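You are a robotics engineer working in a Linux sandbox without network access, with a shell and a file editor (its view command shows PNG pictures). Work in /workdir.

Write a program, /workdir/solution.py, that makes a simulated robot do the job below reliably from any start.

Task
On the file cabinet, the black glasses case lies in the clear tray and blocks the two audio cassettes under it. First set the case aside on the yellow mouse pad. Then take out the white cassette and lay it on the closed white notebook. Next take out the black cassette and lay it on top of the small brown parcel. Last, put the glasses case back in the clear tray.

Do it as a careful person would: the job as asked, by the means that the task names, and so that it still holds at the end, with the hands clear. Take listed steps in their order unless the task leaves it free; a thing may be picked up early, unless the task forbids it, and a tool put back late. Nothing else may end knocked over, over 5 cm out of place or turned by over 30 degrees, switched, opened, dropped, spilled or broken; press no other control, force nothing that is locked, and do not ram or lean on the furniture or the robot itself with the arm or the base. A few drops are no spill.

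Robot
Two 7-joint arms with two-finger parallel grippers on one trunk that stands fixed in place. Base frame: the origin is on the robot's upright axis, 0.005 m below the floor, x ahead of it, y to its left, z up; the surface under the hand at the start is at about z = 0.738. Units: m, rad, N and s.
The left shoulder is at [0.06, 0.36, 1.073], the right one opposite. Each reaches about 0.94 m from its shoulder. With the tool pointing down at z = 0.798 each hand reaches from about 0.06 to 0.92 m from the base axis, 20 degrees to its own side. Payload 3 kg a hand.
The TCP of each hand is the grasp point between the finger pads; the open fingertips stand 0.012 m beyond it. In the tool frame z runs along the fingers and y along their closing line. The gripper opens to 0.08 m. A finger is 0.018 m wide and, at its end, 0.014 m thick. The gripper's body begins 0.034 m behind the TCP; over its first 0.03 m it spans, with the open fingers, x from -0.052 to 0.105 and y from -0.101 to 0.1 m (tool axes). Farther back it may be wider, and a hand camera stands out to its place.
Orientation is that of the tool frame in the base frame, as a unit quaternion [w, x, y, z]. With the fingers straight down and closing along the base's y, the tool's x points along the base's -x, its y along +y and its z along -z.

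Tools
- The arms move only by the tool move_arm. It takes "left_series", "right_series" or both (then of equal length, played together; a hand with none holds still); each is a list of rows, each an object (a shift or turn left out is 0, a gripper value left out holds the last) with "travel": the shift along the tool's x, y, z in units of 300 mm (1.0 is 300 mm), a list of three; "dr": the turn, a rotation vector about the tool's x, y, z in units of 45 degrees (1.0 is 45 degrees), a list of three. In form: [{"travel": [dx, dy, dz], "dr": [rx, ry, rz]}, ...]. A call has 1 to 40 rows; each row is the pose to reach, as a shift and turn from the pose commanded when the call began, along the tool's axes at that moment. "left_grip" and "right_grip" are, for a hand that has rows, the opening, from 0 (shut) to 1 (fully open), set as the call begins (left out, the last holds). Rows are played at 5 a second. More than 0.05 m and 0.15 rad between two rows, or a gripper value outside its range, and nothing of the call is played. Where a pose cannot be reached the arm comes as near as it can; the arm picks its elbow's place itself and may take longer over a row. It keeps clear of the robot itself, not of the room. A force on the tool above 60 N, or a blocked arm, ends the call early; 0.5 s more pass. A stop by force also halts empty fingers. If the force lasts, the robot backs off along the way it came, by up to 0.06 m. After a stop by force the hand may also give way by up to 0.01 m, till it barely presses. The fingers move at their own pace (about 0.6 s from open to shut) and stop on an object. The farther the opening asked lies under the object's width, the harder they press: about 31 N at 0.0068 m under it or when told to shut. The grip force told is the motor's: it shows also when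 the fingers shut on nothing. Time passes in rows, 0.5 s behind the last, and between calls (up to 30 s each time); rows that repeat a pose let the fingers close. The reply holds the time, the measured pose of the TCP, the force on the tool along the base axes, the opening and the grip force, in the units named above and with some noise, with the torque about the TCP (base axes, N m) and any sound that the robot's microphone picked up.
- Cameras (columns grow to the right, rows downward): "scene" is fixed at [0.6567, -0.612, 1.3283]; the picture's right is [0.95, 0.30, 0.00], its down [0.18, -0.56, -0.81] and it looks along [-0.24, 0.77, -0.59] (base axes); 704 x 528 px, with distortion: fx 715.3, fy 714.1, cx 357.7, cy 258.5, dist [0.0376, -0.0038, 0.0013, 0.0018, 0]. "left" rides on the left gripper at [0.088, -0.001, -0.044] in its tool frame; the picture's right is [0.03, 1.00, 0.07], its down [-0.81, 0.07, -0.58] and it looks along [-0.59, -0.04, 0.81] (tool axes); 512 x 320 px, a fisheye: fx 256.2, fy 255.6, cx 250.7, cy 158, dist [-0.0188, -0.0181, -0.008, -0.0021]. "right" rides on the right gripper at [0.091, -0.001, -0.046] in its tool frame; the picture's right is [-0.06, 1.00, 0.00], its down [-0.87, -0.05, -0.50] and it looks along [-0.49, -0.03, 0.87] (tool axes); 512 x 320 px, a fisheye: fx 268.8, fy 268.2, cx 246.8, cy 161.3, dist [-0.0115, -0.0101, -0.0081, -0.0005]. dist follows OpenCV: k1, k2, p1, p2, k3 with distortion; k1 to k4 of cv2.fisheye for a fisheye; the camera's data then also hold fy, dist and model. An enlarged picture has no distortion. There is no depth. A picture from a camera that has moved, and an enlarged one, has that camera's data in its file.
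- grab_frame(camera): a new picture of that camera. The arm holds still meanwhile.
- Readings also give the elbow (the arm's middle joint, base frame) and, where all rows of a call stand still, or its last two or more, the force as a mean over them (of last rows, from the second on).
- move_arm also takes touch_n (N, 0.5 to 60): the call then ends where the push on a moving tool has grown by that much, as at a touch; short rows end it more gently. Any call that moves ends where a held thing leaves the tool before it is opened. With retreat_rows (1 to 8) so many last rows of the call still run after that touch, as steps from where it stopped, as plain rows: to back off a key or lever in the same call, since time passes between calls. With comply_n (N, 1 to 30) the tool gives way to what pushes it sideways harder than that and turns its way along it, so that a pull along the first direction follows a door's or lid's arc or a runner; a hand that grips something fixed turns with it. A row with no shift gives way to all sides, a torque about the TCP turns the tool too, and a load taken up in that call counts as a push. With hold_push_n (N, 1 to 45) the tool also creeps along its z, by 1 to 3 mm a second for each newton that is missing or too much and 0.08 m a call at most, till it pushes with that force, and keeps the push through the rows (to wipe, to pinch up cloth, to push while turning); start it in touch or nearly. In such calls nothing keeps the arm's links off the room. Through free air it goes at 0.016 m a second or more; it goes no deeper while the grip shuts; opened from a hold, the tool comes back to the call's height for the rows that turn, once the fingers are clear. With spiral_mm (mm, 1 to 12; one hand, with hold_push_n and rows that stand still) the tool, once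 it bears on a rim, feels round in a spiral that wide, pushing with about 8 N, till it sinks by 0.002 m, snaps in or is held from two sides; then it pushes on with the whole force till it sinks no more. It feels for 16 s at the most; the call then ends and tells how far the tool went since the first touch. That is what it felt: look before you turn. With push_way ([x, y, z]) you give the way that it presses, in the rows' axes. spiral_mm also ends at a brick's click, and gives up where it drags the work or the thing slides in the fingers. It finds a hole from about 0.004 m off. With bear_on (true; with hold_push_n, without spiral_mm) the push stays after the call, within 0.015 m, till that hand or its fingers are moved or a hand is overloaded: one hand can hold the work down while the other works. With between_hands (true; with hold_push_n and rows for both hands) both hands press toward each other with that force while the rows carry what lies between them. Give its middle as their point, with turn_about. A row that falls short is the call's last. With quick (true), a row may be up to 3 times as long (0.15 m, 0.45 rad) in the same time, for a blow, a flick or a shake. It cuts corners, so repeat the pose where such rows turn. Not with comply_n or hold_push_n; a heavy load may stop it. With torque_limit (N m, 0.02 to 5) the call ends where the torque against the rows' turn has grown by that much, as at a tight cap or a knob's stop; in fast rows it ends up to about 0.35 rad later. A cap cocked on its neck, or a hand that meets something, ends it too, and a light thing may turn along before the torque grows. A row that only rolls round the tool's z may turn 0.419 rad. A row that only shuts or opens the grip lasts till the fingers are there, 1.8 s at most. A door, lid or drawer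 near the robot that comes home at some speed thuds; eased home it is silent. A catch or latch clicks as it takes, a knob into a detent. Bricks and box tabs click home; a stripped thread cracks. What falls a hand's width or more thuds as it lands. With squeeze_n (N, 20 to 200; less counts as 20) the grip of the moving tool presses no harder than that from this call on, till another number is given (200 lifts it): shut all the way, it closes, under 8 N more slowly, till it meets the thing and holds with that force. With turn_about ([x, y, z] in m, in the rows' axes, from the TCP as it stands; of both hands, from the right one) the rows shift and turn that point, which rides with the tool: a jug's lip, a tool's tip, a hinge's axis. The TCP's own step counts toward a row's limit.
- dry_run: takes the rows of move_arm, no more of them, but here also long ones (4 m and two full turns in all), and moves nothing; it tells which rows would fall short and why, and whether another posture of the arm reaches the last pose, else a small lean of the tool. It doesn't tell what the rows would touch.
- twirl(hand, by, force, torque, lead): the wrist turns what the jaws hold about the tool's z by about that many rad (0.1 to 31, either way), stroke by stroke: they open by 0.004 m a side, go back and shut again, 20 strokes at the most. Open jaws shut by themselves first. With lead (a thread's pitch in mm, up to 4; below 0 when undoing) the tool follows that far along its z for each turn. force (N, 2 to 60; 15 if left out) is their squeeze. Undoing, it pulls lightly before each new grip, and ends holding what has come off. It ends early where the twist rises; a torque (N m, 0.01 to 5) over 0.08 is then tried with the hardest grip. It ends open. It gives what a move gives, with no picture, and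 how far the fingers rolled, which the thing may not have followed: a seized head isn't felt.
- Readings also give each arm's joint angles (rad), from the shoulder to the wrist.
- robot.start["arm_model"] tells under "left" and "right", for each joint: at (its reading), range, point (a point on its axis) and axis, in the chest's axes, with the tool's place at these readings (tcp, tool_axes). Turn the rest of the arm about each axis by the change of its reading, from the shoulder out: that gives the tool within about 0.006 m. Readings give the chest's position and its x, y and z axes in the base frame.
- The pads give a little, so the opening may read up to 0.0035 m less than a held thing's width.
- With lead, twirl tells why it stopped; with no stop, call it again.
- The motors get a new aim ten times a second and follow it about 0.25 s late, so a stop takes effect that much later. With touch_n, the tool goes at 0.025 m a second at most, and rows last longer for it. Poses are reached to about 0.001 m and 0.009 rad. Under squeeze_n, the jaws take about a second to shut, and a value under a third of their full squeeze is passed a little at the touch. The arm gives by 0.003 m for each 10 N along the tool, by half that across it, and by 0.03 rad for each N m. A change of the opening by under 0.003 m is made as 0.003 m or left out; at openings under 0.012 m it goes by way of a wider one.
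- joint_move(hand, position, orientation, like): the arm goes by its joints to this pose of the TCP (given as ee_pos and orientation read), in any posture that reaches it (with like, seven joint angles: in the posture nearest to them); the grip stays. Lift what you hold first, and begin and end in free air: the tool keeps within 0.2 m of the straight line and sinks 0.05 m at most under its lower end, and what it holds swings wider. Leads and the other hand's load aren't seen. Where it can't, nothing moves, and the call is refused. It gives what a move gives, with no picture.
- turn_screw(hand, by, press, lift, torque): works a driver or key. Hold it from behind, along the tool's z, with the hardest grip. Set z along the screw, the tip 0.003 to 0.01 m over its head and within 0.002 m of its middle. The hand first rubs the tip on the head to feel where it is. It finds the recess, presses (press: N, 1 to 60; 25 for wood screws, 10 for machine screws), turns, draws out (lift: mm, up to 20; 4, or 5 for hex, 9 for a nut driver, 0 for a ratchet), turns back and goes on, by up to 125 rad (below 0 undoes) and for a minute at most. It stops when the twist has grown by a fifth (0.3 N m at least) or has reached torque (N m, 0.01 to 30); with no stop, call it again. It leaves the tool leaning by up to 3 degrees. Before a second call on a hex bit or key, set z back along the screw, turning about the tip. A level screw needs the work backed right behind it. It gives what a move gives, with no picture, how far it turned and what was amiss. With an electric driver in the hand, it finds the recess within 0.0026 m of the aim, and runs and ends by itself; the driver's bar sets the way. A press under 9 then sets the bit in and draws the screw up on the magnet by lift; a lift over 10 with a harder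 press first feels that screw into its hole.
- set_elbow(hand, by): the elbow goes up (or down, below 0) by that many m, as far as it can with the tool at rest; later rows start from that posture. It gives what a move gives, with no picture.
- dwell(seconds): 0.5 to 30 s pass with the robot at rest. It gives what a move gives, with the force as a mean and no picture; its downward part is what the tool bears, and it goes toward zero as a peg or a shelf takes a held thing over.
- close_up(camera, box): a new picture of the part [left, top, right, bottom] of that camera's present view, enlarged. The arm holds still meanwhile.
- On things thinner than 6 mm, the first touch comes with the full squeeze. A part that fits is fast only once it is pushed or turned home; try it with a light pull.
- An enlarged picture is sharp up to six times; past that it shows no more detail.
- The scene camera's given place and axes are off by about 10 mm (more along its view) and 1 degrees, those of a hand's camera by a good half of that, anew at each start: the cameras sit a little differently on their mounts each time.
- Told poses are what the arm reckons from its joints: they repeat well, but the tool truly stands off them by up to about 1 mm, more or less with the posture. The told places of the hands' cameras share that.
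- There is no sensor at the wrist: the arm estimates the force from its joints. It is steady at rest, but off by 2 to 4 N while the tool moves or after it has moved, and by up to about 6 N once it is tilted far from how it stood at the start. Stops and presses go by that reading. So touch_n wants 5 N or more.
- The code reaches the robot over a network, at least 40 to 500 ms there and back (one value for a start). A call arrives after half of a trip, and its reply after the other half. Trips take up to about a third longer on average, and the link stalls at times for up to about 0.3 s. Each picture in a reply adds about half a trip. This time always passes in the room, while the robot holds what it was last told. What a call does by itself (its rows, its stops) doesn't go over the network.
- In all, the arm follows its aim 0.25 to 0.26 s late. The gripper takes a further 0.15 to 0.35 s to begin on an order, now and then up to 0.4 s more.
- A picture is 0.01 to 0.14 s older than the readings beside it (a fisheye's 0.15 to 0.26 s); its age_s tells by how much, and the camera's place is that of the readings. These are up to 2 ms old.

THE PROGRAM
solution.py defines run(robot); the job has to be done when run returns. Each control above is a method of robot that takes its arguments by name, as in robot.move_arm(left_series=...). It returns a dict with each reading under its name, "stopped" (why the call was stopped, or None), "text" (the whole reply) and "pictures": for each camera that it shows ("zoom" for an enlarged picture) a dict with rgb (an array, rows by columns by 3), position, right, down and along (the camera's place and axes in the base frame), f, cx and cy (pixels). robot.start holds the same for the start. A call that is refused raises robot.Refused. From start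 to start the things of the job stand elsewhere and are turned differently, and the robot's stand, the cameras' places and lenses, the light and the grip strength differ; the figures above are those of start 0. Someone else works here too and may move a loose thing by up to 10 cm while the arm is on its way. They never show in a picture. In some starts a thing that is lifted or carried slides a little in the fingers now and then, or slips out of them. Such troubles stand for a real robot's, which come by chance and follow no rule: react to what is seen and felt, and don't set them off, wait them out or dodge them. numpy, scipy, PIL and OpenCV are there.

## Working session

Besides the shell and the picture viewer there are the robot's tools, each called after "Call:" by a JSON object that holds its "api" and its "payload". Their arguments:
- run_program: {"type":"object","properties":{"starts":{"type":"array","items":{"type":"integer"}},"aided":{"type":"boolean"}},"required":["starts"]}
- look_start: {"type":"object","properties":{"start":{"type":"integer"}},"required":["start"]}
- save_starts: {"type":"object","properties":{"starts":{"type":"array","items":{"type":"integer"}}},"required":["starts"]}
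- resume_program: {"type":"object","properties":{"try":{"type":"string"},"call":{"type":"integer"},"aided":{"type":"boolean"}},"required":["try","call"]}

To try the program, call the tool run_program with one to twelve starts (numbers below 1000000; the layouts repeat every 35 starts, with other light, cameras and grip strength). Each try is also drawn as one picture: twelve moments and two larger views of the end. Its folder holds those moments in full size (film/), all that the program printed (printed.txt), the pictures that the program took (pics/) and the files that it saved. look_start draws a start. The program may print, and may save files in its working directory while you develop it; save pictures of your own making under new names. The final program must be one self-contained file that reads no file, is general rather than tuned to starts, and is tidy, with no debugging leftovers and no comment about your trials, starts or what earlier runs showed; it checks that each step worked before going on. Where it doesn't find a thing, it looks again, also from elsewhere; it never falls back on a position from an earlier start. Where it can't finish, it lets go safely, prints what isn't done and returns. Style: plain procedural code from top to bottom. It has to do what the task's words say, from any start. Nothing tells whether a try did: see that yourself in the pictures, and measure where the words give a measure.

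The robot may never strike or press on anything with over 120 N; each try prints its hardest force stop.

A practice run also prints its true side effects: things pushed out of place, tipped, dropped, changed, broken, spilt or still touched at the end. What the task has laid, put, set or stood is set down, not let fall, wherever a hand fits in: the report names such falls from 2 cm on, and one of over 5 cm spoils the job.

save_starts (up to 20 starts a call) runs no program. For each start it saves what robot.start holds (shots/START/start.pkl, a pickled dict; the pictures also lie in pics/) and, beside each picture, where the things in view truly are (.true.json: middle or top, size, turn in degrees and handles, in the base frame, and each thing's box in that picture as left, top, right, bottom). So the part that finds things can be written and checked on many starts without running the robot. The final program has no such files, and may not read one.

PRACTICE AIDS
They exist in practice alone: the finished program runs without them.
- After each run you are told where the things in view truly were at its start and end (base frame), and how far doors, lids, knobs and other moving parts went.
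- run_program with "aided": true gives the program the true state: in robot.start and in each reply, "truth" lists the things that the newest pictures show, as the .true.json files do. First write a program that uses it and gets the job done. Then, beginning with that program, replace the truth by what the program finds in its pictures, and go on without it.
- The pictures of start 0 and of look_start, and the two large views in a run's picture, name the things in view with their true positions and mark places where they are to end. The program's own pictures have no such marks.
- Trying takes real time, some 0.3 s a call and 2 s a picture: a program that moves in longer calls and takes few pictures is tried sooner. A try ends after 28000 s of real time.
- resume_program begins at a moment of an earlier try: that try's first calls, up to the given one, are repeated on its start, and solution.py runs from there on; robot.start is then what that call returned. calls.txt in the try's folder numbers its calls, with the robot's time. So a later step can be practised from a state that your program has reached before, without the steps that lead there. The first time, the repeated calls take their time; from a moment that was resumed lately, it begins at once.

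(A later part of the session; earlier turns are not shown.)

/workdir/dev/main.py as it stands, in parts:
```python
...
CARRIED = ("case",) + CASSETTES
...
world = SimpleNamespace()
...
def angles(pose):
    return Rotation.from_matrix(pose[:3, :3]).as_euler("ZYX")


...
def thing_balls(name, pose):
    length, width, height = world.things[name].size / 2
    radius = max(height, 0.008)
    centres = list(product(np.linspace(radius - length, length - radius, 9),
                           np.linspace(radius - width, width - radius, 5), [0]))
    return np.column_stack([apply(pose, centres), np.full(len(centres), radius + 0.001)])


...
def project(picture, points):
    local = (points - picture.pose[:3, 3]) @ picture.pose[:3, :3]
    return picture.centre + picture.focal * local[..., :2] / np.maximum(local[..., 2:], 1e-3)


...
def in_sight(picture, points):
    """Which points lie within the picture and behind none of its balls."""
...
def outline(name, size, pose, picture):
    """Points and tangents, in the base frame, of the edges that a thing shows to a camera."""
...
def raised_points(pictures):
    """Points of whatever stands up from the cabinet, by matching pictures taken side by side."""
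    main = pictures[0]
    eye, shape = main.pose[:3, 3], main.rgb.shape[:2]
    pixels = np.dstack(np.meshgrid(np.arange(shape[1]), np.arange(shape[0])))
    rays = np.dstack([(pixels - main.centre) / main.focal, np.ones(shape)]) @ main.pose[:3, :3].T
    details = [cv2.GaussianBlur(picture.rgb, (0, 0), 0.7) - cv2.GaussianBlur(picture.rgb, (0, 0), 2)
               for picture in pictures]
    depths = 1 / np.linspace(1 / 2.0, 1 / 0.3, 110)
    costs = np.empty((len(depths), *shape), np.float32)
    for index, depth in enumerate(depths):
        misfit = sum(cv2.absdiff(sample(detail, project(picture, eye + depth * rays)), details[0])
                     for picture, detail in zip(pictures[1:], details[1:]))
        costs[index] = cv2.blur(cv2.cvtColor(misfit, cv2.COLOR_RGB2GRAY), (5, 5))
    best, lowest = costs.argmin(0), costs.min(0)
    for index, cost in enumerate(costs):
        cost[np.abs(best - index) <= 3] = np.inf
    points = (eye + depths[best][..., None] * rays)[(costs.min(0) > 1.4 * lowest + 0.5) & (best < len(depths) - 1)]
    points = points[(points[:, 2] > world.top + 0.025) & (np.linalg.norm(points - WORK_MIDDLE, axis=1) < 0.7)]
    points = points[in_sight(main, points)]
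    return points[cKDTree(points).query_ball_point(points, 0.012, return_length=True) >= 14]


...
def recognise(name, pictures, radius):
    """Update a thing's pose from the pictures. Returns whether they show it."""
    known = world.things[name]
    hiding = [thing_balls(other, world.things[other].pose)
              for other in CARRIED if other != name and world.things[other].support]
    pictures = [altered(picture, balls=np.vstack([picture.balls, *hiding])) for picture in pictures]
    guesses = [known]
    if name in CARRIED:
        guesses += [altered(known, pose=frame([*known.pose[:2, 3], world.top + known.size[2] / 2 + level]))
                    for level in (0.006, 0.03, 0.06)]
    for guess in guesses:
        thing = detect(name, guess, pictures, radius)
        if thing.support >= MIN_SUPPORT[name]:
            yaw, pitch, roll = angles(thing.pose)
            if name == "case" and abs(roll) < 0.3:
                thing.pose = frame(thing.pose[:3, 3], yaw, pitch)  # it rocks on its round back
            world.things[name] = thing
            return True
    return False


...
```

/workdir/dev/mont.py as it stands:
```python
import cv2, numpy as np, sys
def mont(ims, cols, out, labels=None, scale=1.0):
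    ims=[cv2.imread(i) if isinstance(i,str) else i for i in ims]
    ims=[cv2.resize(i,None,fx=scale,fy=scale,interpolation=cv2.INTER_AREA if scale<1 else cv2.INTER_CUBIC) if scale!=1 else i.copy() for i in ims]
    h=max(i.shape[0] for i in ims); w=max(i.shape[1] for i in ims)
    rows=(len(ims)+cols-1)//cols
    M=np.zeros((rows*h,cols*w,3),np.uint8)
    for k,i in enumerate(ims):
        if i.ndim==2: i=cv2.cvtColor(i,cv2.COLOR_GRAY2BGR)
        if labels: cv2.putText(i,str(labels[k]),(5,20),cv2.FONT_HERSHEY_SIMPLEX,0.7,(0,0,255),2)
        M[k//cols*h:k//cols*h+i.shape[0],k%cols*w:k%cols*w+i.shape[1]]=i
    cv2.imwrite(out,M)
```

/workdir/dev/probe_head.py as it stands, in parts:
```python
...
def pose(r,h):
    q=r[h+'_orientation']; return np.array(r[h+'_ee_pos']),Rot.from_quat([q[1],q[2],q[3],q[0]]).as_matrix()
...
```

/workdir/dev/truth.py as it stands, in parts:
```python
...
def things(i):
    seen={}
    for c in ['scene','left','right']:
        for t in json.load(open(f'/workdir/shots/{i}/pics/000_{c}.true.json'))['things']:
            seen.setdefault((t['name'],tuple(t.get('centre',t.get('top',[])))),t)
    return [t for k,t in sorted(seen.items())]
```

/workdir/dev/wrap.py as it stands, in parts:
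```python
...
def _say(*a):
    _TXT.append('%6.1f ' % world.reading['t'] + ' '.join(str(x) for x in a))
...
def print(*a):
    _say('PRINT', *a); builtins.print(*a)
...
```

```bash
            if cost < best:
                best, plan = cost, SimpleNamespace(name=name, hand=hand, grasp=grasp, target=target)
    return plan


# ---------------------------------------------------------------- handling

def pick_up(plan):
    """Look at the thing from just above it and grip it, unless it has been moved. Returns whether it is held."""
    name, hand = plan.name, plan.hand
    planned = world.things[name].pose
    park(OTHER[hand])
    travel(hand, raised(planned @ plan.grasp, 0.08, planned[:3, 2]))
    set_grip(hand, OPEN if name == "case" else 0.071)
    if not look_at(name) or differ(planned, world.things[name].pose):
        return False
    thing = world.things[name]
    pose, normal = thing.pose @ plan.grasp, thing.pose[:3, 2]
    glide(hand, raised(pose, thing.size[2] + 0.003, normal))
    if name in CASSETTES:  # the fingers narrow on the way down, to fit between the tray's walls
        feel(hand, raised(pose, 0.004, normal))
        set_grip(hand, 0.067)
    feel(hand, pose)
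    if (tcp(hand) - pose)[:3, 3] @ normal < 0.005:
        set_grip(hand, 0)
        if thing.size[1] - 0.008 < opening(hand) < thing.size[1] + (STRAP if name == "case" else 0) + 0.004:
            world.held = altered(plan, grasp=np.linalg.inv(thing.pose) @ tcp(hand), origin=tcp(hand))
            return True
        set_grip(hand, opening(hand) + 0.01)
    world.failed_grips.append(pose)
    raise Setback(f"the fingers did not get round the {LABEL[name]}")


def still_holding():
    set_grip(world.held.hand, 0)
    return opening(world.held.hand) > 0.03


def aim():
    """See how the thing sits in the fingers now. Returns the tool's pose that lays it on its target."""
    held = world.held
    hand, name, thing = held.hand, held.name, world.things[held.name]
    pictures = [take_picture(side, thing.pose[:3, 3], 0.1) for side in (hand, OTHER[hand])]
    guesses = [altered(thing, pose=thing.pose @ frame([slide, 0, 0], 0, pitch))
               for slide, pitch in product((0, -0.007, 0.007), (0, -0.15, 0.15))]
    seen = max((fit(name, guess, pictures, [0.006, 0.004, 0.003, 0.002, 0.002])[0] for guess in guesses),
               key=lambda match: match.support)
    pose = seen.pose if seen.support >= MIN_SUPPORT[name] else thing.pose
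    yaw, pitch, _ = angles(pose)
    tree = obstacles(but=name)
    for share in (1, 0.5, 0):  # level it as far as the arm's reach allows
        grasp = np.linalg.inv(frame(pose[:3, 3], yaw, share * pitch)) @ tcp(hand)
        cost, goal = best_lay(hand, name, grasp, held.target, tree)
        if cost < np.inf:
            held.grasp = grasp
            return goal
    return lay_pose()


def lay_pose():
    held = world.held
    cost, goal = best_lay(held.hand, held.name, held.grasp, held.target, obstacles(but=held.name))
    if cost == np.inf:
        raise Setback(f"the {LABEL[held.target]} is out of reach with this grip")
    return goal


def release():
    """Open just enough to clear the thing, the case's strap included, and lift the hand off."""
    hand, thing = world.held.hand, world.things[world.held.name]
    overhang = max(0, thing.size[1] + STRAP - 0.002 - opening(hand)) if world.held.name == "case" else 0
    world.held = None
    set_grip(hand, opening(hand) + overhang + 0.009)
    glide(hand, raised(tcp(hand), overhang / 2, -thing.pose[:3, 1]))
    glide(hand, raised(tcp(hand), 0.08))


def put_down():
    """Carry the held thing over its target, check that this is still there, and set it down by touch."""
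    hand, name, target = world.held.hand, world.held.name, world.held.target
    hover = 0.052 if target == "tray" else 0.03
    for _ in range(4):
        planned = world.things[target].pose
        travel(hand, raised(lay_pose(), hover))
        if not look_at(target):
            travel(hand, raised(tcp(hand), 0.07))
            if not look_at(target):
                raise Setback(f"the {LABEL[target]} is not where it was")
        if differ(planned, world.things[target].pose):
            continue
        goal = aim()
        glide(hand, raised(goal, hover - 0.008))
        if not still_holding():
            raise Setback(f"the {LABEL[name]} slipped out")
        feel(hand, raised(goal, -0.012))
        if tcp(hand)[2, 3] < goal[2, 3] + 0.012:
            return release()
        if not still_holding():
            raise Setback(f"the {LABEL[name]} slipped out")
    raise Setback(f"the {LABEL[name]} does not come down on the {LABEL[target]}")


def back_off():
    """Put back what is still held, and lift the hands clear."""
    if world.held and still_holding():
        hand = world.held.hand
        with suppress(Setback):
            travel(hand, raised(world.held.origin, 0.055))
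        feel(hand, raised(tcp(hand), world.top - tcp(hand)[2, 3]))
        release()
    world.held = None
    for hand in HANDS:
        if tcp(hand)[2, 3] < world.top + 0.13:
            play(hand, between(tcp(hand), raised(tcp(hand), world.top + 0.14 - tcp(hand)[2, 3]), 0.015))
        set_grip(hand, OPEN)


def transfer(name, place):
    """Move a thing to a place, and look again after each try till it is seen to rest there."""
    world.failed_grips = []
    laid = False
    for _ in range(12):
        locate(name)
        locate(place)
        if laid and rests_on(name, place):
            return
        laid = False
        plan = choose_plan(name, place)
        if not plan:
            break
        try:
            if pick_up(plan):
                put_down()
                laid = True
        except Setback as setback:
            print(f"Trying the {LABEL[name]} again: {setback}")
            back_off()
    if not rests_on(name, place):
        raise Setback(f"the {LABEL[name]} could not be brought to the {LABEL[place]}")


def run(robot):
    world.robot, world.reading, world.held = robot, robot.start, None
    world.things, world.top = {}, WORK_MIDDLE[2]
    world.clutter = {hand: np.zeros((0, 3)) for hand in HANDS}
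    world.correction = {hand: np.eye(4) for hand in HANDS}
    world.mount = {hand: np.linalg.inv(tcp(hand)) @ camera_pose(robot.start["pictures"][hand]) for hand in HANDS}
    undone = list(STEPS)
    try:
        explore()
        for name, place in STEPS:
            for hand in HANDS:
                park(OTHER[hand])
                survey(hand)
            transfer(name, place)
            undone.remove((name, place))
        for hand in HANDS:
            park(hand)
        for name, place in STEPS[1:]:
            undone = [(name, place)]
            locate(name)
            locate(place)
            if not rests_on(name, place):
                transfer(name, place)
        print("Done: the cassettes lie on the notebook and the parcel, and the glasses case is back in the tray.")
    except (Setback, robot.Refused) as setback:
        print(f"Stopped: {setback}.")
        print("Not done:", "; ".join(f"{LABEL[name]} to the {LABEL[place]}" for name, place in undone))
    with suppress(Setback):
        back_off()
        for hand in HANDS:
            park(hand)
EOF
cat > wrap.py <<'EOF'


# ======== development wrapper
import pickle, time, builtins, traceback
_LOG, _PICS, _TXT = [], [], []
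def _say(*a):
    _TXT.append('%6.1f ' % world.reading['t'] + ' '.join(str(x) for x in a))
def _p(pose): return '(%.4f %.4f %.4f | %.1f %.1f %.1f)' % (*pose[:3, 3], *np.degrees(angles(pose)))
def _wrap(name):
    def deco(f):
        orig = globals()[name]
        globals()[name] = lambda *a, **k: f(orig, *a, **k)
    return deco
_NAMES = {'case': 'glasses case', 'pad': 'mouse pad', 'notebook': 'notebook', 'parcel': 'small parcel', 'tray': 'clear tray', 'white': 'audio cassette', 'black': 'audio cassette'}
def _err(name, pose):
    T = [t for t in _R.truth if t['name'] == _NAMES[name]]
    if not T: return ''
    t = min(T, key=lambda t: np.linalg.norm(pose[:3, 3] - t['centre']))
    return 'ERR %s yaw %.0f tilt %s' % (((pose[:3, 3] - t['centre']) @ pose[:3, :3] * 1000).round().astype(int), (np.degrees(angles(pose)[0]) - t['yaw'] + 45) % 90 - 45, t.get('tilt'))
class _Robot:
    def __init__(s, r): s.r, s.start, s.Refused, s.truth, s.n = r, r.start, r.Refused, [], 0
    def move_arm(s, **k):
        s.n += 1; r = s.r.move_arm(**k)
        extra = [l for l in r['text'].split('chest axes')[-1].split('\n')[1:] if l.strip()]
        if (r['stopped'] and 'touch_n' not in k) or any('ound' in l for l in extra): _say('  STOP call', s.n, r['stopped'], extra)
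        return r
    def close_up(s, **k):
        s.n += 1; r = s.r.close_up(**k)
        new = r.get('truth') or []
        s.truth = new + [t for t in s.truth if t['name'] not in {u['name'] for u in new}]
        return r
def _things(): return {n: (t.pose.copy(), t.size.copy(), t.support) for n, t in world.things.items()}
@_wrap('take_picture')
def _(o, hand, *a):
    p = o(hand, *a); p.id = len(_PICS); _PICS.append({**vars(p), 'rgb': cv2.imencode('.jpg', p.rgb.astype(np.uint8), [1, 97])[1], 'hand': hand}); return p
@_wrap('recognise')
def _(o, name, pictures, radius):
    before = _things(); ok = o(name, pictures, radius); t = world.things[name]
    _LOG.append(dict(kind='recognise', name=name, pics=[p.id for p in pictures], radius=radius, before=before, after=_things(), ok=ok, top=world.top, truth=_R.truth))
    d = np.linalg.norm((before[name][0] - t.pose)[:3, 3])
    _say('  see#%d' % (len(_LOG) - 1), name, '%.2f' % t.support if ok else 'FAILED', _p(t.pose), 'L %.3f' % t.size[0], 'MOVED %.3f' % d if d > 0.01 and before[name][2] else '', _err(name, t.pose))
    return ok
@_wrap('raised_points')
def _(o, pictures):
    X = o(pictures); _LOG.append(dict(kind='survey', pics=[p.id for p in pictures], points=X.astype(np.float32), top=world.top, things=_things(), truth=_R.truth)); return X
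@_wrap('fit')
def _(o, name, thing, pictures, reaches, calibrating=False):
    r = o(name, thing, pictures, reaches, calibrating)
    if calibrating: _say('calib', len(pictures), '%.3f' % r[0].support, _p(r[1]), _err(name, r[0].pose))
    _R.fits.append(r[0]); del _R.fits[:-9]
    return r
@_wrap('choose_plan')
def _(o, name, place):
    t0 = time.process_time(); p = o(name, place)
    _LOG.append(dict(kind='plan', name=name, place=place, things=_things(), clutter=dict(world.clutter), top=world.top, reading={k: v for k, v in world.reading.items() if k not in ('pictures', 'truth')}))
    if p:
        tree = obstacles(but=name); G = world.things[name].pose @ p.grasp; c, Q = best_lay(p.hand, name, p.grasp, p.target, tree)
        _say('PLAN#%d' % (len(_LOG) - 1), name, p.target, p.hand, 'call', _R.n, _p(p.grasp @ DOWN), 'cost %.2f %.2f' % (pose_cost(p.hand, G, tree), c), 'room %.3f %.3f' % (clearance(tree, arm_balls(p.hand, G)), clearance(tree, arm_balls(p.hand, Q))), 'finger %.4f' % clearance(tree, finger_balls(G, OPEN if name == 'case' else 0.067)), '%.1fs' % (time.process_time() - t0))
    else: _say('PLAN#%d NONE' % (len(_LOG) - 1), name, 'call', _R.n)
    return p
@_wrap('feel')
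def _(o, hand, goal, *a, **k):
    r = o(hand, goal, *a, **k); _say('  feel', ((tcp(hand) - goal)[:3, 3] * 1000).round(1), (world.reading['stopped'] or '')[:40], world.reading[hand + '_force']); return r
@_wrap('pick_up')
def _(o, plan):
    r = o(plan)
    if r: _say('  grip %.4f of %.4f force' % (opening(plan.hand), world.things[plan.name].size[1]), world.reading[plan.hand + '_grip_force'], 'call', _R.n)
    return r
@_wrap('aim')
def _(o):
    h = world.held; was = world.things[h.name].pose.copy(); before = _things(); r = o(); b = max(_R.fits, key=lambda f: f.support)
    _LOG.append(dict(kind='aim', name=h.name, pics=[len(_PICS) - 2, len(_PICS) - 1], before=before, after={h.name: (b.pose, b.size, b.support)}, top=world.top))
    _say('  aim#%d %.2f' % (len(_LOG) - 1, b.support), _p(np.linalg.inv(was) @ b.pose), 'w %.4f' % opening(h.hand), _err(h.name, b.pose)); return r
@_wrap('follow')
def _(o, hand, poses):
    if len(poses) > 6:
        tree = obstacles(but=world.held and world.held.name)
        room = clearance(tree, np.vstack([arm_balls(hand, p) for p in poses]))
        if room < 0.008: _say('  tight %.3f' % room)
        if world.held: _say('  carry height %.3f' % (max((p @ np.linalg.inv(world.held.grasp))[2, 3] for p in poses) - world.things[world.held.name].size[2] / 2 - world.top))
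    return o(hand, poses)
def print(*a):
    _say('PRINT', *a); builtins.print(*a)
@_wrap('run')
def _(o, robot):
    global _R
    _R = _Robot(robot); _R.fits = []
    try: o(_R)
    except Exception: print(traceback.format_exc()[-900:])
    finally:
        _say('cpu', time.process_time())
        open('trace.txt', 'w').write('\n'.join(_TXT) + '\n'); pickle.dump((_LOG, _PICS), open('log.pkl', 'wb'))
EOF
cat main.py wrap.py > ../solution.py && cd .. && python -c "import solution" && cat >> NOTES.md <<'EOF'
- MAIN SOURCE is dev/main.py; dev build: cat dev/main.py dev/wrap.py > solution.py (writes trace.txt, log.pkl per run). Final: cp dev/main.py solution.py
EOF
```

```text
(no output)
```

Call:
{"api": "run_program", "payload": {"starts": [1,5,6,19], "aided": true}}

```text
start 1: the program ran to its end; ended at 33 s after 19 calls; force stops 0; side effects: none; picture: runs/008_start1/film.png
truly, at the start (base frame, m): glasses case middle [0.748, 0.109, 0.777], turned -130.0 degrees; mouse pad middle [0.502, 0.081, 0.729], turned -40.0 degrees; audio cassette middle [0.748, 0.109, 0.752], turned -130.0 degrees; notebook middle [0.549, 0.252, 0.734], turned -127.0 degrees; audio cassette middle [0.748, 0.109, 0.741], turned -130.0 degrees; small parcel middle [0.659, 0.39, 0.758], turned -25.0 degrees; clear tray middle [0.748, 0.109, 0.752], turned -40.0 degrees; conditioner bottle flip lid middle [0.849, 0.314, 0.928], turned to -0.0 degrees (shut 0.0, open 150.0); supplement bottle middle [0.768, 0.523, 0.775], turned -85.0 degrees; conditioner bottle middle [0.849, 0.314, 0.825], turned 97.0 degrees; writing pad middle [0.725, 0.063, 0.73], turned -40.0 degrees; supplement bottle middle [0.848, 0.455, 0.775], turned 54.0 degrees
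truly, at the end (base frame, m): glasses case middle [0.748, 0.109, 0.777], turned -130.0 degrees; mouse pad middle [0.502, 0.081, 0.729], turned -40.0 degrees; audio cassette middle [0.748, 0.109, 0.752], turned -130.0 degrees; notebook middle [0.549, 0.252, 0.734], turned -127.0 degrees; audio cassette middle [0.748, 0.109, 0.741], turned -130.0 degrees; small parcel middle [0.659, 0.39, 0.758], turned -25.0 degrees; clear tray middle [0.748, 0.109, 0.752], turned -40.0 degrees
truly, parts that move: conditioner bottle flip lid turns from 0 (shut) to 150 (open) degrees: -0 at the start, -0 to -0 on the way, -0 at the end
ution.py", line 990, in _
    try: o(_R)
         ~^^^^
  File "solution.py", line 880, in run
    explore()
    ~~~~~~~^^
  File "solution.py", line 656, in explore
    calibrate(hand)
    ~~~~~~~~~^^^^^^
  File "solution.py", line 629, in calibrate
    if not overview or not recognise("pad", overview, 0.45):
                           ~~~~~~~~~^^^^^^^^^^^^^^^^^^^^^^^
  File "solution.py", line 914, in <lambda>
    globals()[name] = lambda *a, **k: f(orig, *a, **k)
                                      ~^^^^^^^^^^^^^^^
  File "solution.py", line 940, in _
    before = _things(); ok = o(name, pictures, radius); t = world.things[name]
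                             ~^^^^^^^^^^^^^^^^^^^^^^^^
  File "solution.py", line 572, in recognise
    for other in CARRIED if other != name and world.things[other].support]
                                              ~~~~~~~~~~~~^^^^^^^
KeyError: 'case'

start 5: the program ran to its end; ended at 34 s after 19 calls; force stops 0; side effects: none; picture: runs/008_start5/film.png
truly, at the start (base frame, m): glasses case middle [0.676, -0.169, 0.79], turned 176.0 degrees; mouse pad middle [0.422, 0.114, 0.743], turned 48.0 degrees; audio cassette middle [0.676, -0.169, 0.765], turned 176.0 degrees; notebook middle [0.679, 0.058, 0.748], turned -177.0 degrees; audio cassette middle [0.676, -0.169, 0.754], turned 176.0 degrees; small parcel middle [0.867, -0.009, 0.771], turned -71.0 degrees; clear tray middle [0.674, -0.169, 0.764], turned -94.0 degrees; writing pad middle [0.625, -0.178, 0.743], turned -94.0 degrees; junior shampoo bottle flip lid middle [0.89, -0.206, 0.941], turned to -0.0 degrees (shut 0.0, open 150.0); junior shampoo bottle middle [0.89, -0.206, 0.838], turned 137.0 degrees
truly, at the end (base frame, m): glasses case middle [0.676, -0.169, 0.79], turned 176.0 degrees; mouse pad middle [0.422, 0.114, 0.743], turned 48.0 degrees; audio cassette middle [0.676, -0.169, 0.765], turned 176.0 degrees; notebook middle [0.679, 0.058, 0.748], turned -177.0 degrees; audio cassette middle [0.676, -0.169, 0.754], turned 176.0 degrees; small parcel middle [0.867, -0.009, 0.771], turned -71.0 degrees; clear tray middle [0.674, -0.169, 0.764], turned -94.0 degrees
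truly, parts that move: junior shampoo bottle flip lid turns from 0 (shut) to 150 (open) degrees: -0 at the start, -0 to -0 on the way, -0 at the end
ution.py", line 990, in _
    try: o(_R)
         ~^^^^
  File "solution.py", line 880, in run
    explore()
    ~~~~~~~^^
  File "solution.py", line 656, in explore
    calibrate(hand)
    ~~~~~~~~~^^^^^^
  File "solution.py", line 629, in calibrate
    if not overview or not recognise("pad", overview, 0.45):
                           ~~~~~~~~~^^^^^^^^^^^^^^^^^^^^^^^
  File "solution.py", line 914, in <lambda>
    globals()[name] = lambda *a, **k: f(orig, *a, **k)
                                      ~^^^^^^^^^^^^^^^
  File "solution.py", line 940, in _
    before = _things(); ok = o(name, pictures, radius); t = world.things[name]
                             ~^^^^^^^^^^^^^^^^^^^^^^^^
  File "solution.py", line 572, in recognise
    for other in CARRIED if other != name and world.things[other].support]
                                              ~~~~~~~~~~~~^^^^^^^
KeyError: 'case'

start 6: the program ran to its end; ended at 37 s after 19 calls; force stops 0; side effects: none; picture: runs/008_start6/film.png
truly, at the start (base frame, m): glasses case middle [0.861, -0.055, 0.787], turned -133.0 degrees; mouse pad middle [0.524, -0.075, 0.739], turned 72.0 degrees; audio cassette middle [0.861, -0.055, 0.762], turned -133.0 degrees; notebook middle [0.661, 0.136, 0.744], turned 138.0 degrees; audio cassette middle [0.861, -0.055, 0.751], turned -133.0 degrees; small parcel middle [0.893, 0.202, 0.768], turned -143.0 degrees; clear tray middle [0.861, -0.056, 0.761], turned -43.0 degrees; junior shampoo bottle flip lid middle [0.674, -0.257, 0.938], turned to -0.0 degrees (shut 0.0, open 150.0); junior shampoo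 bottle middle [0.674, -0.257, 0.835], turned -18.0 degrees; writing pad middle [0.836, -0.1, 0.74], turned -43.0 degrees
truly, at the end (base frame, m): glasses case middle [0.861, -0.055, 0.787], turned -133.0 degrees; mouse pad middle [0.524, -0.075, 0.739], turned 72.0 degrees; audio cassette middle [0.861, -0.055, 0.762], turned -133.0 degrees; notebook middle [0.661, 0.136, 0.744], turned 138.0 degrees; audio cassette middle [0.861, -0.055, 0.751], turned -133.0 degrees; small parcel middle [0.893, 0.202, 0.768], turned -143.0 degrees; clear tray middle [0.861, -0.056, 0.761], turned -43.0 degrees; fabric bundle middle [0.363, 0.698, 1.161], turned -45.0 degrees; fabric bundle middle [0.362, 0.7, 1.141], turned -42.0 degrees; fabric bundle middle [0.362, 0.7, 1.121], turned -43.0 degrees; junior shampoo bottle flip lid middle [0.674, -0.257, 0.938], turned to -0.0 degrees (shut 0.0, open 150.0)
truly, parts that move: junior shampoo bottle flip lid turns from 0 (shut) to 150 (open) degrees: -0 at the start, -0 to -0 on the way, -0 at the end
ution.py", line 990, in _
    try: o(_R)
         ~^^^^
  File "solution.py", line 880, in run
    explore()
    ~~~~~~~^^
  File "solution.py", line 656, in explore
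    calibrate(hand)
    ~~~~~~~~~^^^^^^
  File "solution.py", line 629, in calibrate
    if not overview or not recognise("pad", overview, 0.45):
                           ~~~~~~~~~^^^^^^^^^^^^^^^^^^^^^^^
  File "solution.py", line 914, in <lambda>
    globals()[name] = lambda *a, **k: f(orig, *a, **k)
                                      ~^^^^^^^^^^^^^^^
  File "solution.py", line 940, in _
    before = _things(); ok = o(name, pictures, radius); t = world.things[name]
                             ~^^^^^^^^^^^^^^^^^^^^^^^^
  File "solution.py", line 572, in recognise
    for other in CARRIED if other != name and world.things[other].support]
                                              ~~~~~~~~~~~~^^^^^^^
KeyError: 'case'

start 19: the program ran to its end; ended at 32 s after 19 calls; force stops 0; side effects: none; picture: runs/008_start19/film.png
truly, at the start (base frame, m): glasses case middle [0.703, -0.094, 0.791], turned -139.0 degrees; mouse pad middle [0.442, -0.076, 0.744], turned 150.0 degrees; audio cassette middle [0.703, -0.094, 0.767], turned -139.0 degrees; notebook middle [0.578, 0.102, 0.749], turned 112.0 degrees; audio cassette middle [0.703, -0.094, 0.756], turned -139.0 degrees; small parcel middle [0.805, 0.248, 0.772], turned 124.0 degrees; clear tray middle [0.702, -0.095, 0.766], turned -49.0 degrees; writing pad middle [0.674, -0.137, 0.744], turned -49.0 degrees
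truly, at the end (base frame, m): glasses case middle [0.703, -0.094, 0.791], turned -139.0 degrees; mouse pad middle [0.442, -0.076, 0.744], turned 150.0 degrees; audio cassette middle [0.703, -0.094, 0.767], turned -139.0 degrees; notebook middle [0.578, 0.102, 0.749], turned 112.0 degrees; audio cassette middle [0.703, -0.094, 0.756], turned -139.0 degrees; small parcel middle [0.805, 0.248, 0.772], turned 124.0 degrees; clear tray middle [0.702, -0.095, 0.766], turned -49.0 degrees; fabric bundle middle [0.365, 0.717, 1.165], turned -51.0 degrees; fabric bundle middle [0.365, 0.719, 1.145], turned -47.0 degrees; fabric bundle middle [0.364, 0.719, 1.125], turned -49.0 degrees
ution.py", line 990, in _
    try: o(_R)
         ~^^^^
  File "solution.py", line 880, in run
    explore()
    ~~~~~~~^^
  File "solution.py", line 656, in explore
    calibrate(hand)
    ~~~~~~~~~^^^^^^
  File "solution.py", line 629, in calibrate
    if not overview or not recognise("pad", overview, 0.45):
                           ~~~~~~~~~^^^^^^^^^^^^^^^^^^^^^^^
  File "solution.py", line 914, in <lambda>
    globals()[name] = lambda *a, **k: f(orig, *a, **k)
                                      ~^^^^^^^^^^^^^^^
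  File "solution.py", line 940, in _
    before = _things(); ok = o(name, pictures, radius); t = world.things[name]
                             ~^^^^^^^^^^^^^^^^^^^^^^^^
  File "solution.py", line 572, in recognise
    for other in CARRIED if other != name and world.things[other].support]
                                              ~~~~~~~~~~~~^^^^^^^
KeyError: 'case'
```

```bash
cd /workdir/dev && python - <<'EOF'
s=open('main.py').read()
s=s.replace('''    hiding = [thing_balls(other, world.things[other].pose)
              for other in CARRIED if other != name and world.things[other].support]''','''    hiding = [thing_balls(other, thing.pose) for other, thing in world.things.items()
              if other in CARRIED and other != name and thing.support]''')
open('main.py','w').write(s)
s=open('wrap.py').read()
s=s.replace("print(traceback.format_exc()[-900:])","_say(traceback.format_exc()); print('CRASH', traceback.format_exc()[-100:])")
open('wrap.py','w').write(s)
EOF
cat > lg.py <<'EOF'
import pickle,glob,sys,time
sys.path.insert(0,'/workdir/dev')
from mont import mont
exec(open('/workdir/dev/main.py').read())
np.set_printoptions(precision=1,suppress=True,linewidth=170)
def load(d):
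    L,P=pickle.load(open(d+'/log.pkl','rb'))
    return L,(lambda i: SimpleNamespace(**{**P[i],'rgb':cv2.imdecode(P[i]['rgb'],1).astype(np.float32)}))
def setw(things,top):
    world.things={n:SimpleNamespace(pose=p.copy(),size=s.copy(),support=u) for n,(p,s,u) in things.items()}; world.top=top
def bgr(p): return p.rgb[...,::-1].astype(np.uint8).copy()
def draw(p,name,t,im=None,col=(0,255,0)):
    im=bgr(p) if im is None else im; X=outline(name,t.size,t.pose,p)[0]
    for u,s in zip(project(p,X),in_sight(p,X)): cv2.circle(im,tuple(np.clip(u,-999,999).round().astype(int)),1,col if s else (0,0,255),-1)
    return im
def T(v): return SimpleNamespace(pose=v[0],size=v[1],support=v[2])
def P_(pose): return '(%.4f %.4f %.4f | %.1f %.1f %.1f)' % (*pose[:3, 3], *np.degrees(angles(pose)))
EOF
cat > vs.py <<'EOF'
from lg import *
ims=[];lab=[]
for d in sorted(glob.glob('/workdir/runs/'+sys.argv[1])):
    L,pic=load(d); S=[e for e in L if e['kind']=='survey']; k=int(sys.argv[2]) if len(sys.argv)>2 else 0; S=S[k:k+2]
    mp=np.full((512,512,3),60,np.uint8)
    for e in S:
        p=pic(e['pics'][0]); im=bgr(p); X=e['points']; X=X[np.argsort(X[:,2])]
        col=cv2.applyColorMap(np.clip((X[:,2]-e['top'])/.3*255,0,255).astype(np.uint8)[:,None],cv2.COLORMAP_JET)[:,0]
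        for x,u,c in zip(X,project(p,X).round().astype(int),col):
            im[u[1],u[0]]=c; cv2.circle(mp,(int((x[0]-.15)/.0022),int((.7-x[1])/.0022)),1,c.tolist(),-1)
        ims.append(im); lab.append(d[-7:])
    for t in e['truth']:
        if 'size' in t and 'centre' in t and max(t['size'])<0.3:
            B=cv2.boxPoints(((t['centre'][0],t['centre'][1]),tuple(t['size'][:2]),t['yaw'])); cv2.polylines(mp,[np.column_stack([(B[:,0]-.15)/.0022,(.7-B[:,1])/.0022]).astype(np.int32)],True,(255,255,255))
    ims.append(mp); lab.append('')
mont(ims,6,'/workdir/tmp/a.png',lab,0.62)
EOF
python vs.py '008*'; cat main.py wrap.py > ../solution.py
```

```text
(no output)
```

View /workdir/tmp/a.png

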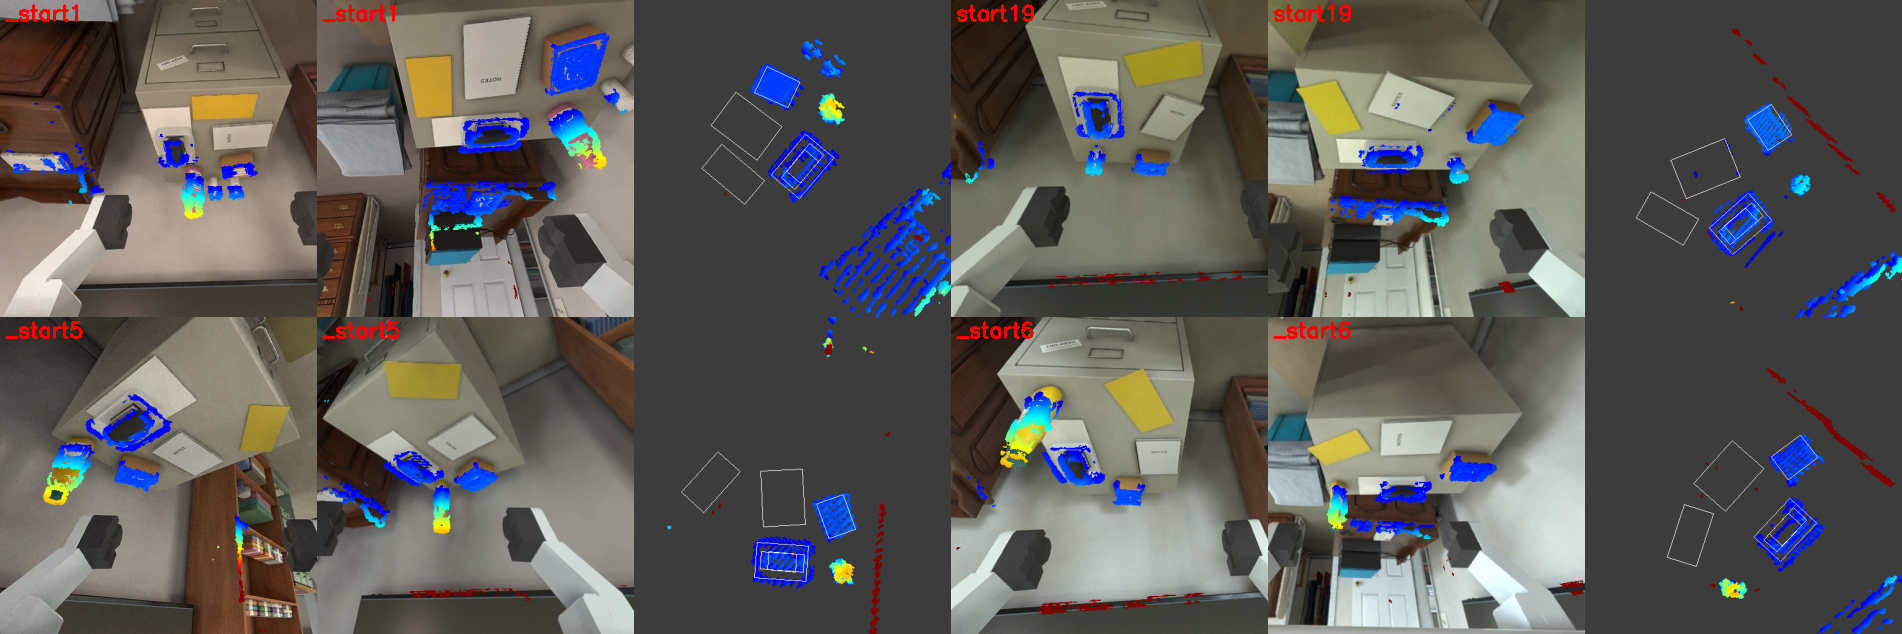

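```bash
cd /workdir/dev && python - <<'EOF'
s=open('main.py').read()
s=s.replace('''    return points[cKDTree(points).query_ball_point(points, 0.012, return_length=True) >= 14]''','''    patch = np.pi * (0.015 * main.focal / np.linalg.norm(points - eye, axis=1)) ** 2
    return points[cKDTree(points).query_ball_point(points, 0.015, return_length=True) > 0.15 * patch]''')
open('main.py','w').write(s)
s=open('vs.py').read()
s=s.replace("X=e['points'];","world.top=e['top']; X=raised_points([pic(i) for i in e['pics']]) if len(sys.argv)>3 else e['points'];")
open('vs.py','w').write(s)
EOF
python vs.py '008*' 0 redo; cat main.py wrap.py > ../solution.py
```

```text
(no output)
```

View /workdir/tmp/a.png

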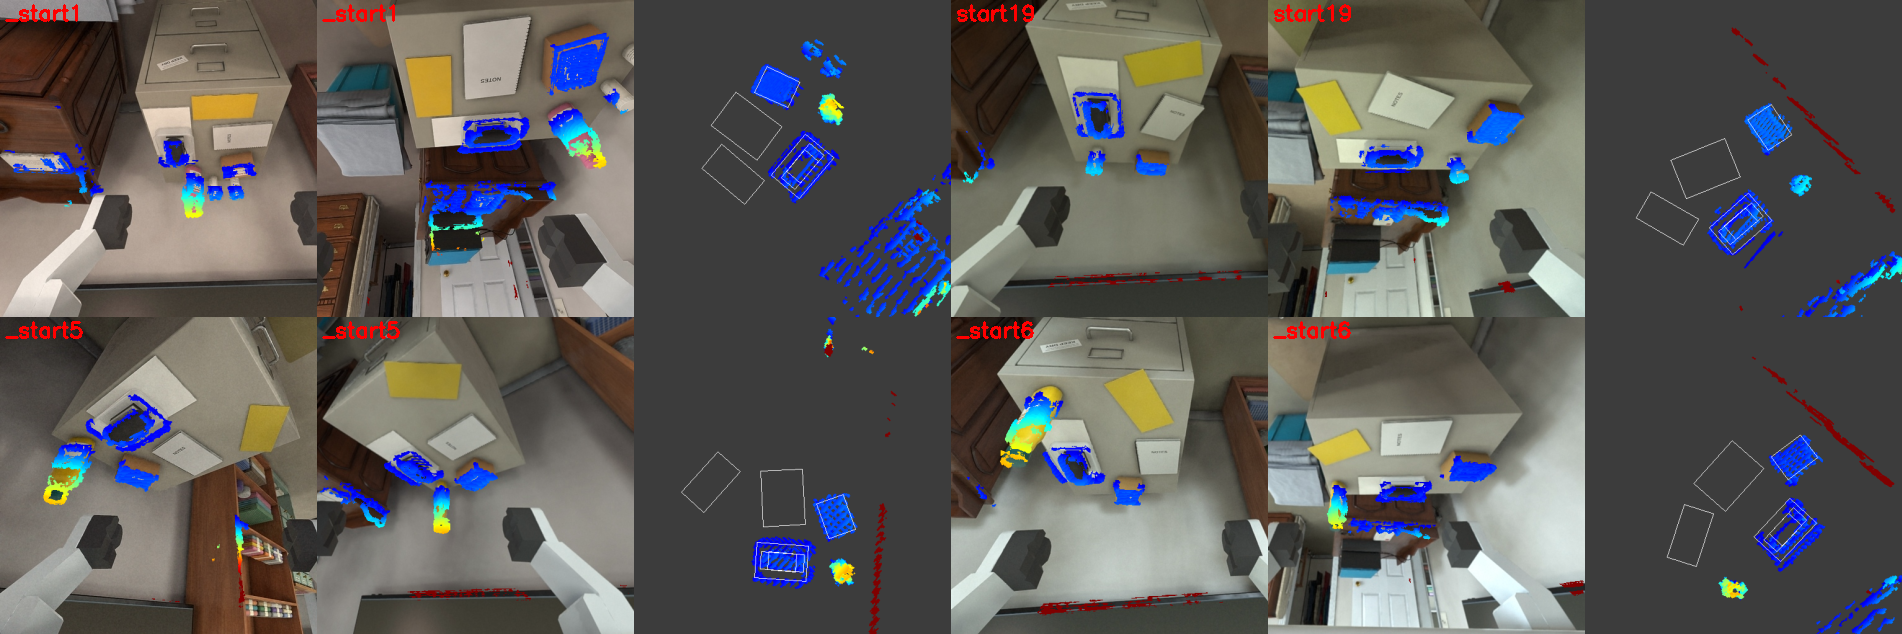

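Call:
{"api": "run_program", "payload": {"starts": [1,6], "aided": true}}

```text
start 1: the program ran to its end; ended at 369 s after 262 calls; force stops 0; side effects: none; picture: runs/009_start1/film.png
truly, at the start (base frame, m): glasses case middle [0.748, 0.109, 0.777], turned -130.0 degrees; mouse pad middle [0.502, 0.081, 0.729], turned -40.0 degrees; audio cassette middle [0.748, 0.109, 0.752], turned -130.0 degrees; notebook middle [0.549, 0.252, 0.734], turned -127.0 degrees; audio cassette middle [0.748, 0.109, 0.741], turned -130.0 degrees; small parcel middle [0.659, 0.39, 0.758], turned -25.0 degrees; clear tray middle [0.748, 0.109, 0.752], turned -40.0 degrees; conditioner bottle flip lid middle [0.849, 0.314, 0.928], turned to -0.0 degrees (shut 0.0, open 150.0); supplement bottle middle [0.768, 0.523, 0.775], turned -85.0 degrees; conditioner bottle middle [0.849, 0.314, 0.825], turned 97.0 degrees; writing pad middle [0.725, 0.063, 0.73], turned -40.0 degrees; supplement bottle middle [0.848, 0.455, 0.775], turned 54.0 degrees
truly, at the end (base frame, m): glasses case middle [0.75, 0.101, 0.755], turned -131.0 degrees; mouse pad middle [0.502, 0.081, 0.729], turned -40.0 degrees; audio cassette middle [0.548, 0.248, 0.746], turned 143.0 degrees; notebook middle [0.549, 0.252, 0.734], turned -127.0 degrees; audio cassette middle [0.659, 0.391, 0.793], turned 154.0 degrees; small parcel middle [0.66, 0.39, 0.758], turned -25.0 degrees; clear tray middle [0.748, 0.109, 0.752], turned -40.0 degrees
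truly, parts that move: conditioner bottle flip lid turns from 0 (shut) to 150 (open) degrees: -0 at the start, -0 to -0 on the way, -0 at the end
Trying the white cassette again: stopped in row 15 (left hand): the held thing left the tool; the commanded pose is now the measured one
Done: the cassettes lie on the notebook and the parcel, and the glasses case is back in the tray.

start 6: the program ran to its end; ended at 137 s after 76 calls; force stops 0; side effects: none; picture: runs/009_start6/film.png
truly, at the start (base frame, m): glasses case middle [0.861, -0.055, 0.787], turned -133.0 degrees; mouse pad middle [0.524, -0.075, 0.739], turned 72.0 degrees; audio cassette middle [0.861, -0.055, 0.762], turned -133.0 degrees; notebook middle [0.661, 0.136, 0.744], turned 138.0 degrees; audio cassette middle [0.861, -0.055, 0.751], turned -133.0 degrees; small parcel middle [0.893, 0.202, 0.768], turned -143.0 degrees; clear tray middle [0.861, -0.056, 0.761], turned -43.0 degrees; junior shampoo bottle flip lid middle [0.674, -0.257, 0.938], turned to -0.0 degrees (shut 0.0, open 150.0); junior shampoo bottle middle [0.674, -0.257, 0.835], turned -18.0 degrees; writing pad middle [0.836, -0.1, 0.74], turned -43.0 degrees
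truly, at the end (base frame, m): glasses case middle [0.861, -0.055, 0.787], turned -133.0 degrees; mouse pad middle [0.524, -0.075, 0.739], turned 72.0 degrees; audio cassette middle [0.861, -0.055, 0.762], turned -133.0 degrees; notebook middle [0.661, 0.136, 0.744], turned 138.0 degrees; audio cassette middle [0.861, -0.055, 0.751], turned -133.0 degrees; small parcel middle [0.893, 0.202, 0.768], turned -143.0 degrees; clear tray middle [0.861, -0.056, 0.761], turned -43.0 degrees; fabric bundle middle [0.363, 0.698, 1.161], turned -45.0 degrees; fabric bundle middle [0.362, 0.7, 1.141], turned -42.0 degrees; fabric bundle middle [0.362, 0.7, 1.121], turned -43.0 degrees; junior shampoo bottle flip lid middle [0.674, -0.257, 0.938], turned to -0.0 degrees (shut 0.0, open 150.0)
truly, parts that move: junior shampoo bottle flip lid turns from 0 (shut) to 150 (open) degrees: -0 at the start, -0 to -0 on the way, -0 at the end
Stopped: the glasses case could not be brought to the mouse pad.
Not done: glasses case to the mouse pad; white cassette to the notebook; black cassette to the parcel; glasses case to the tray
```

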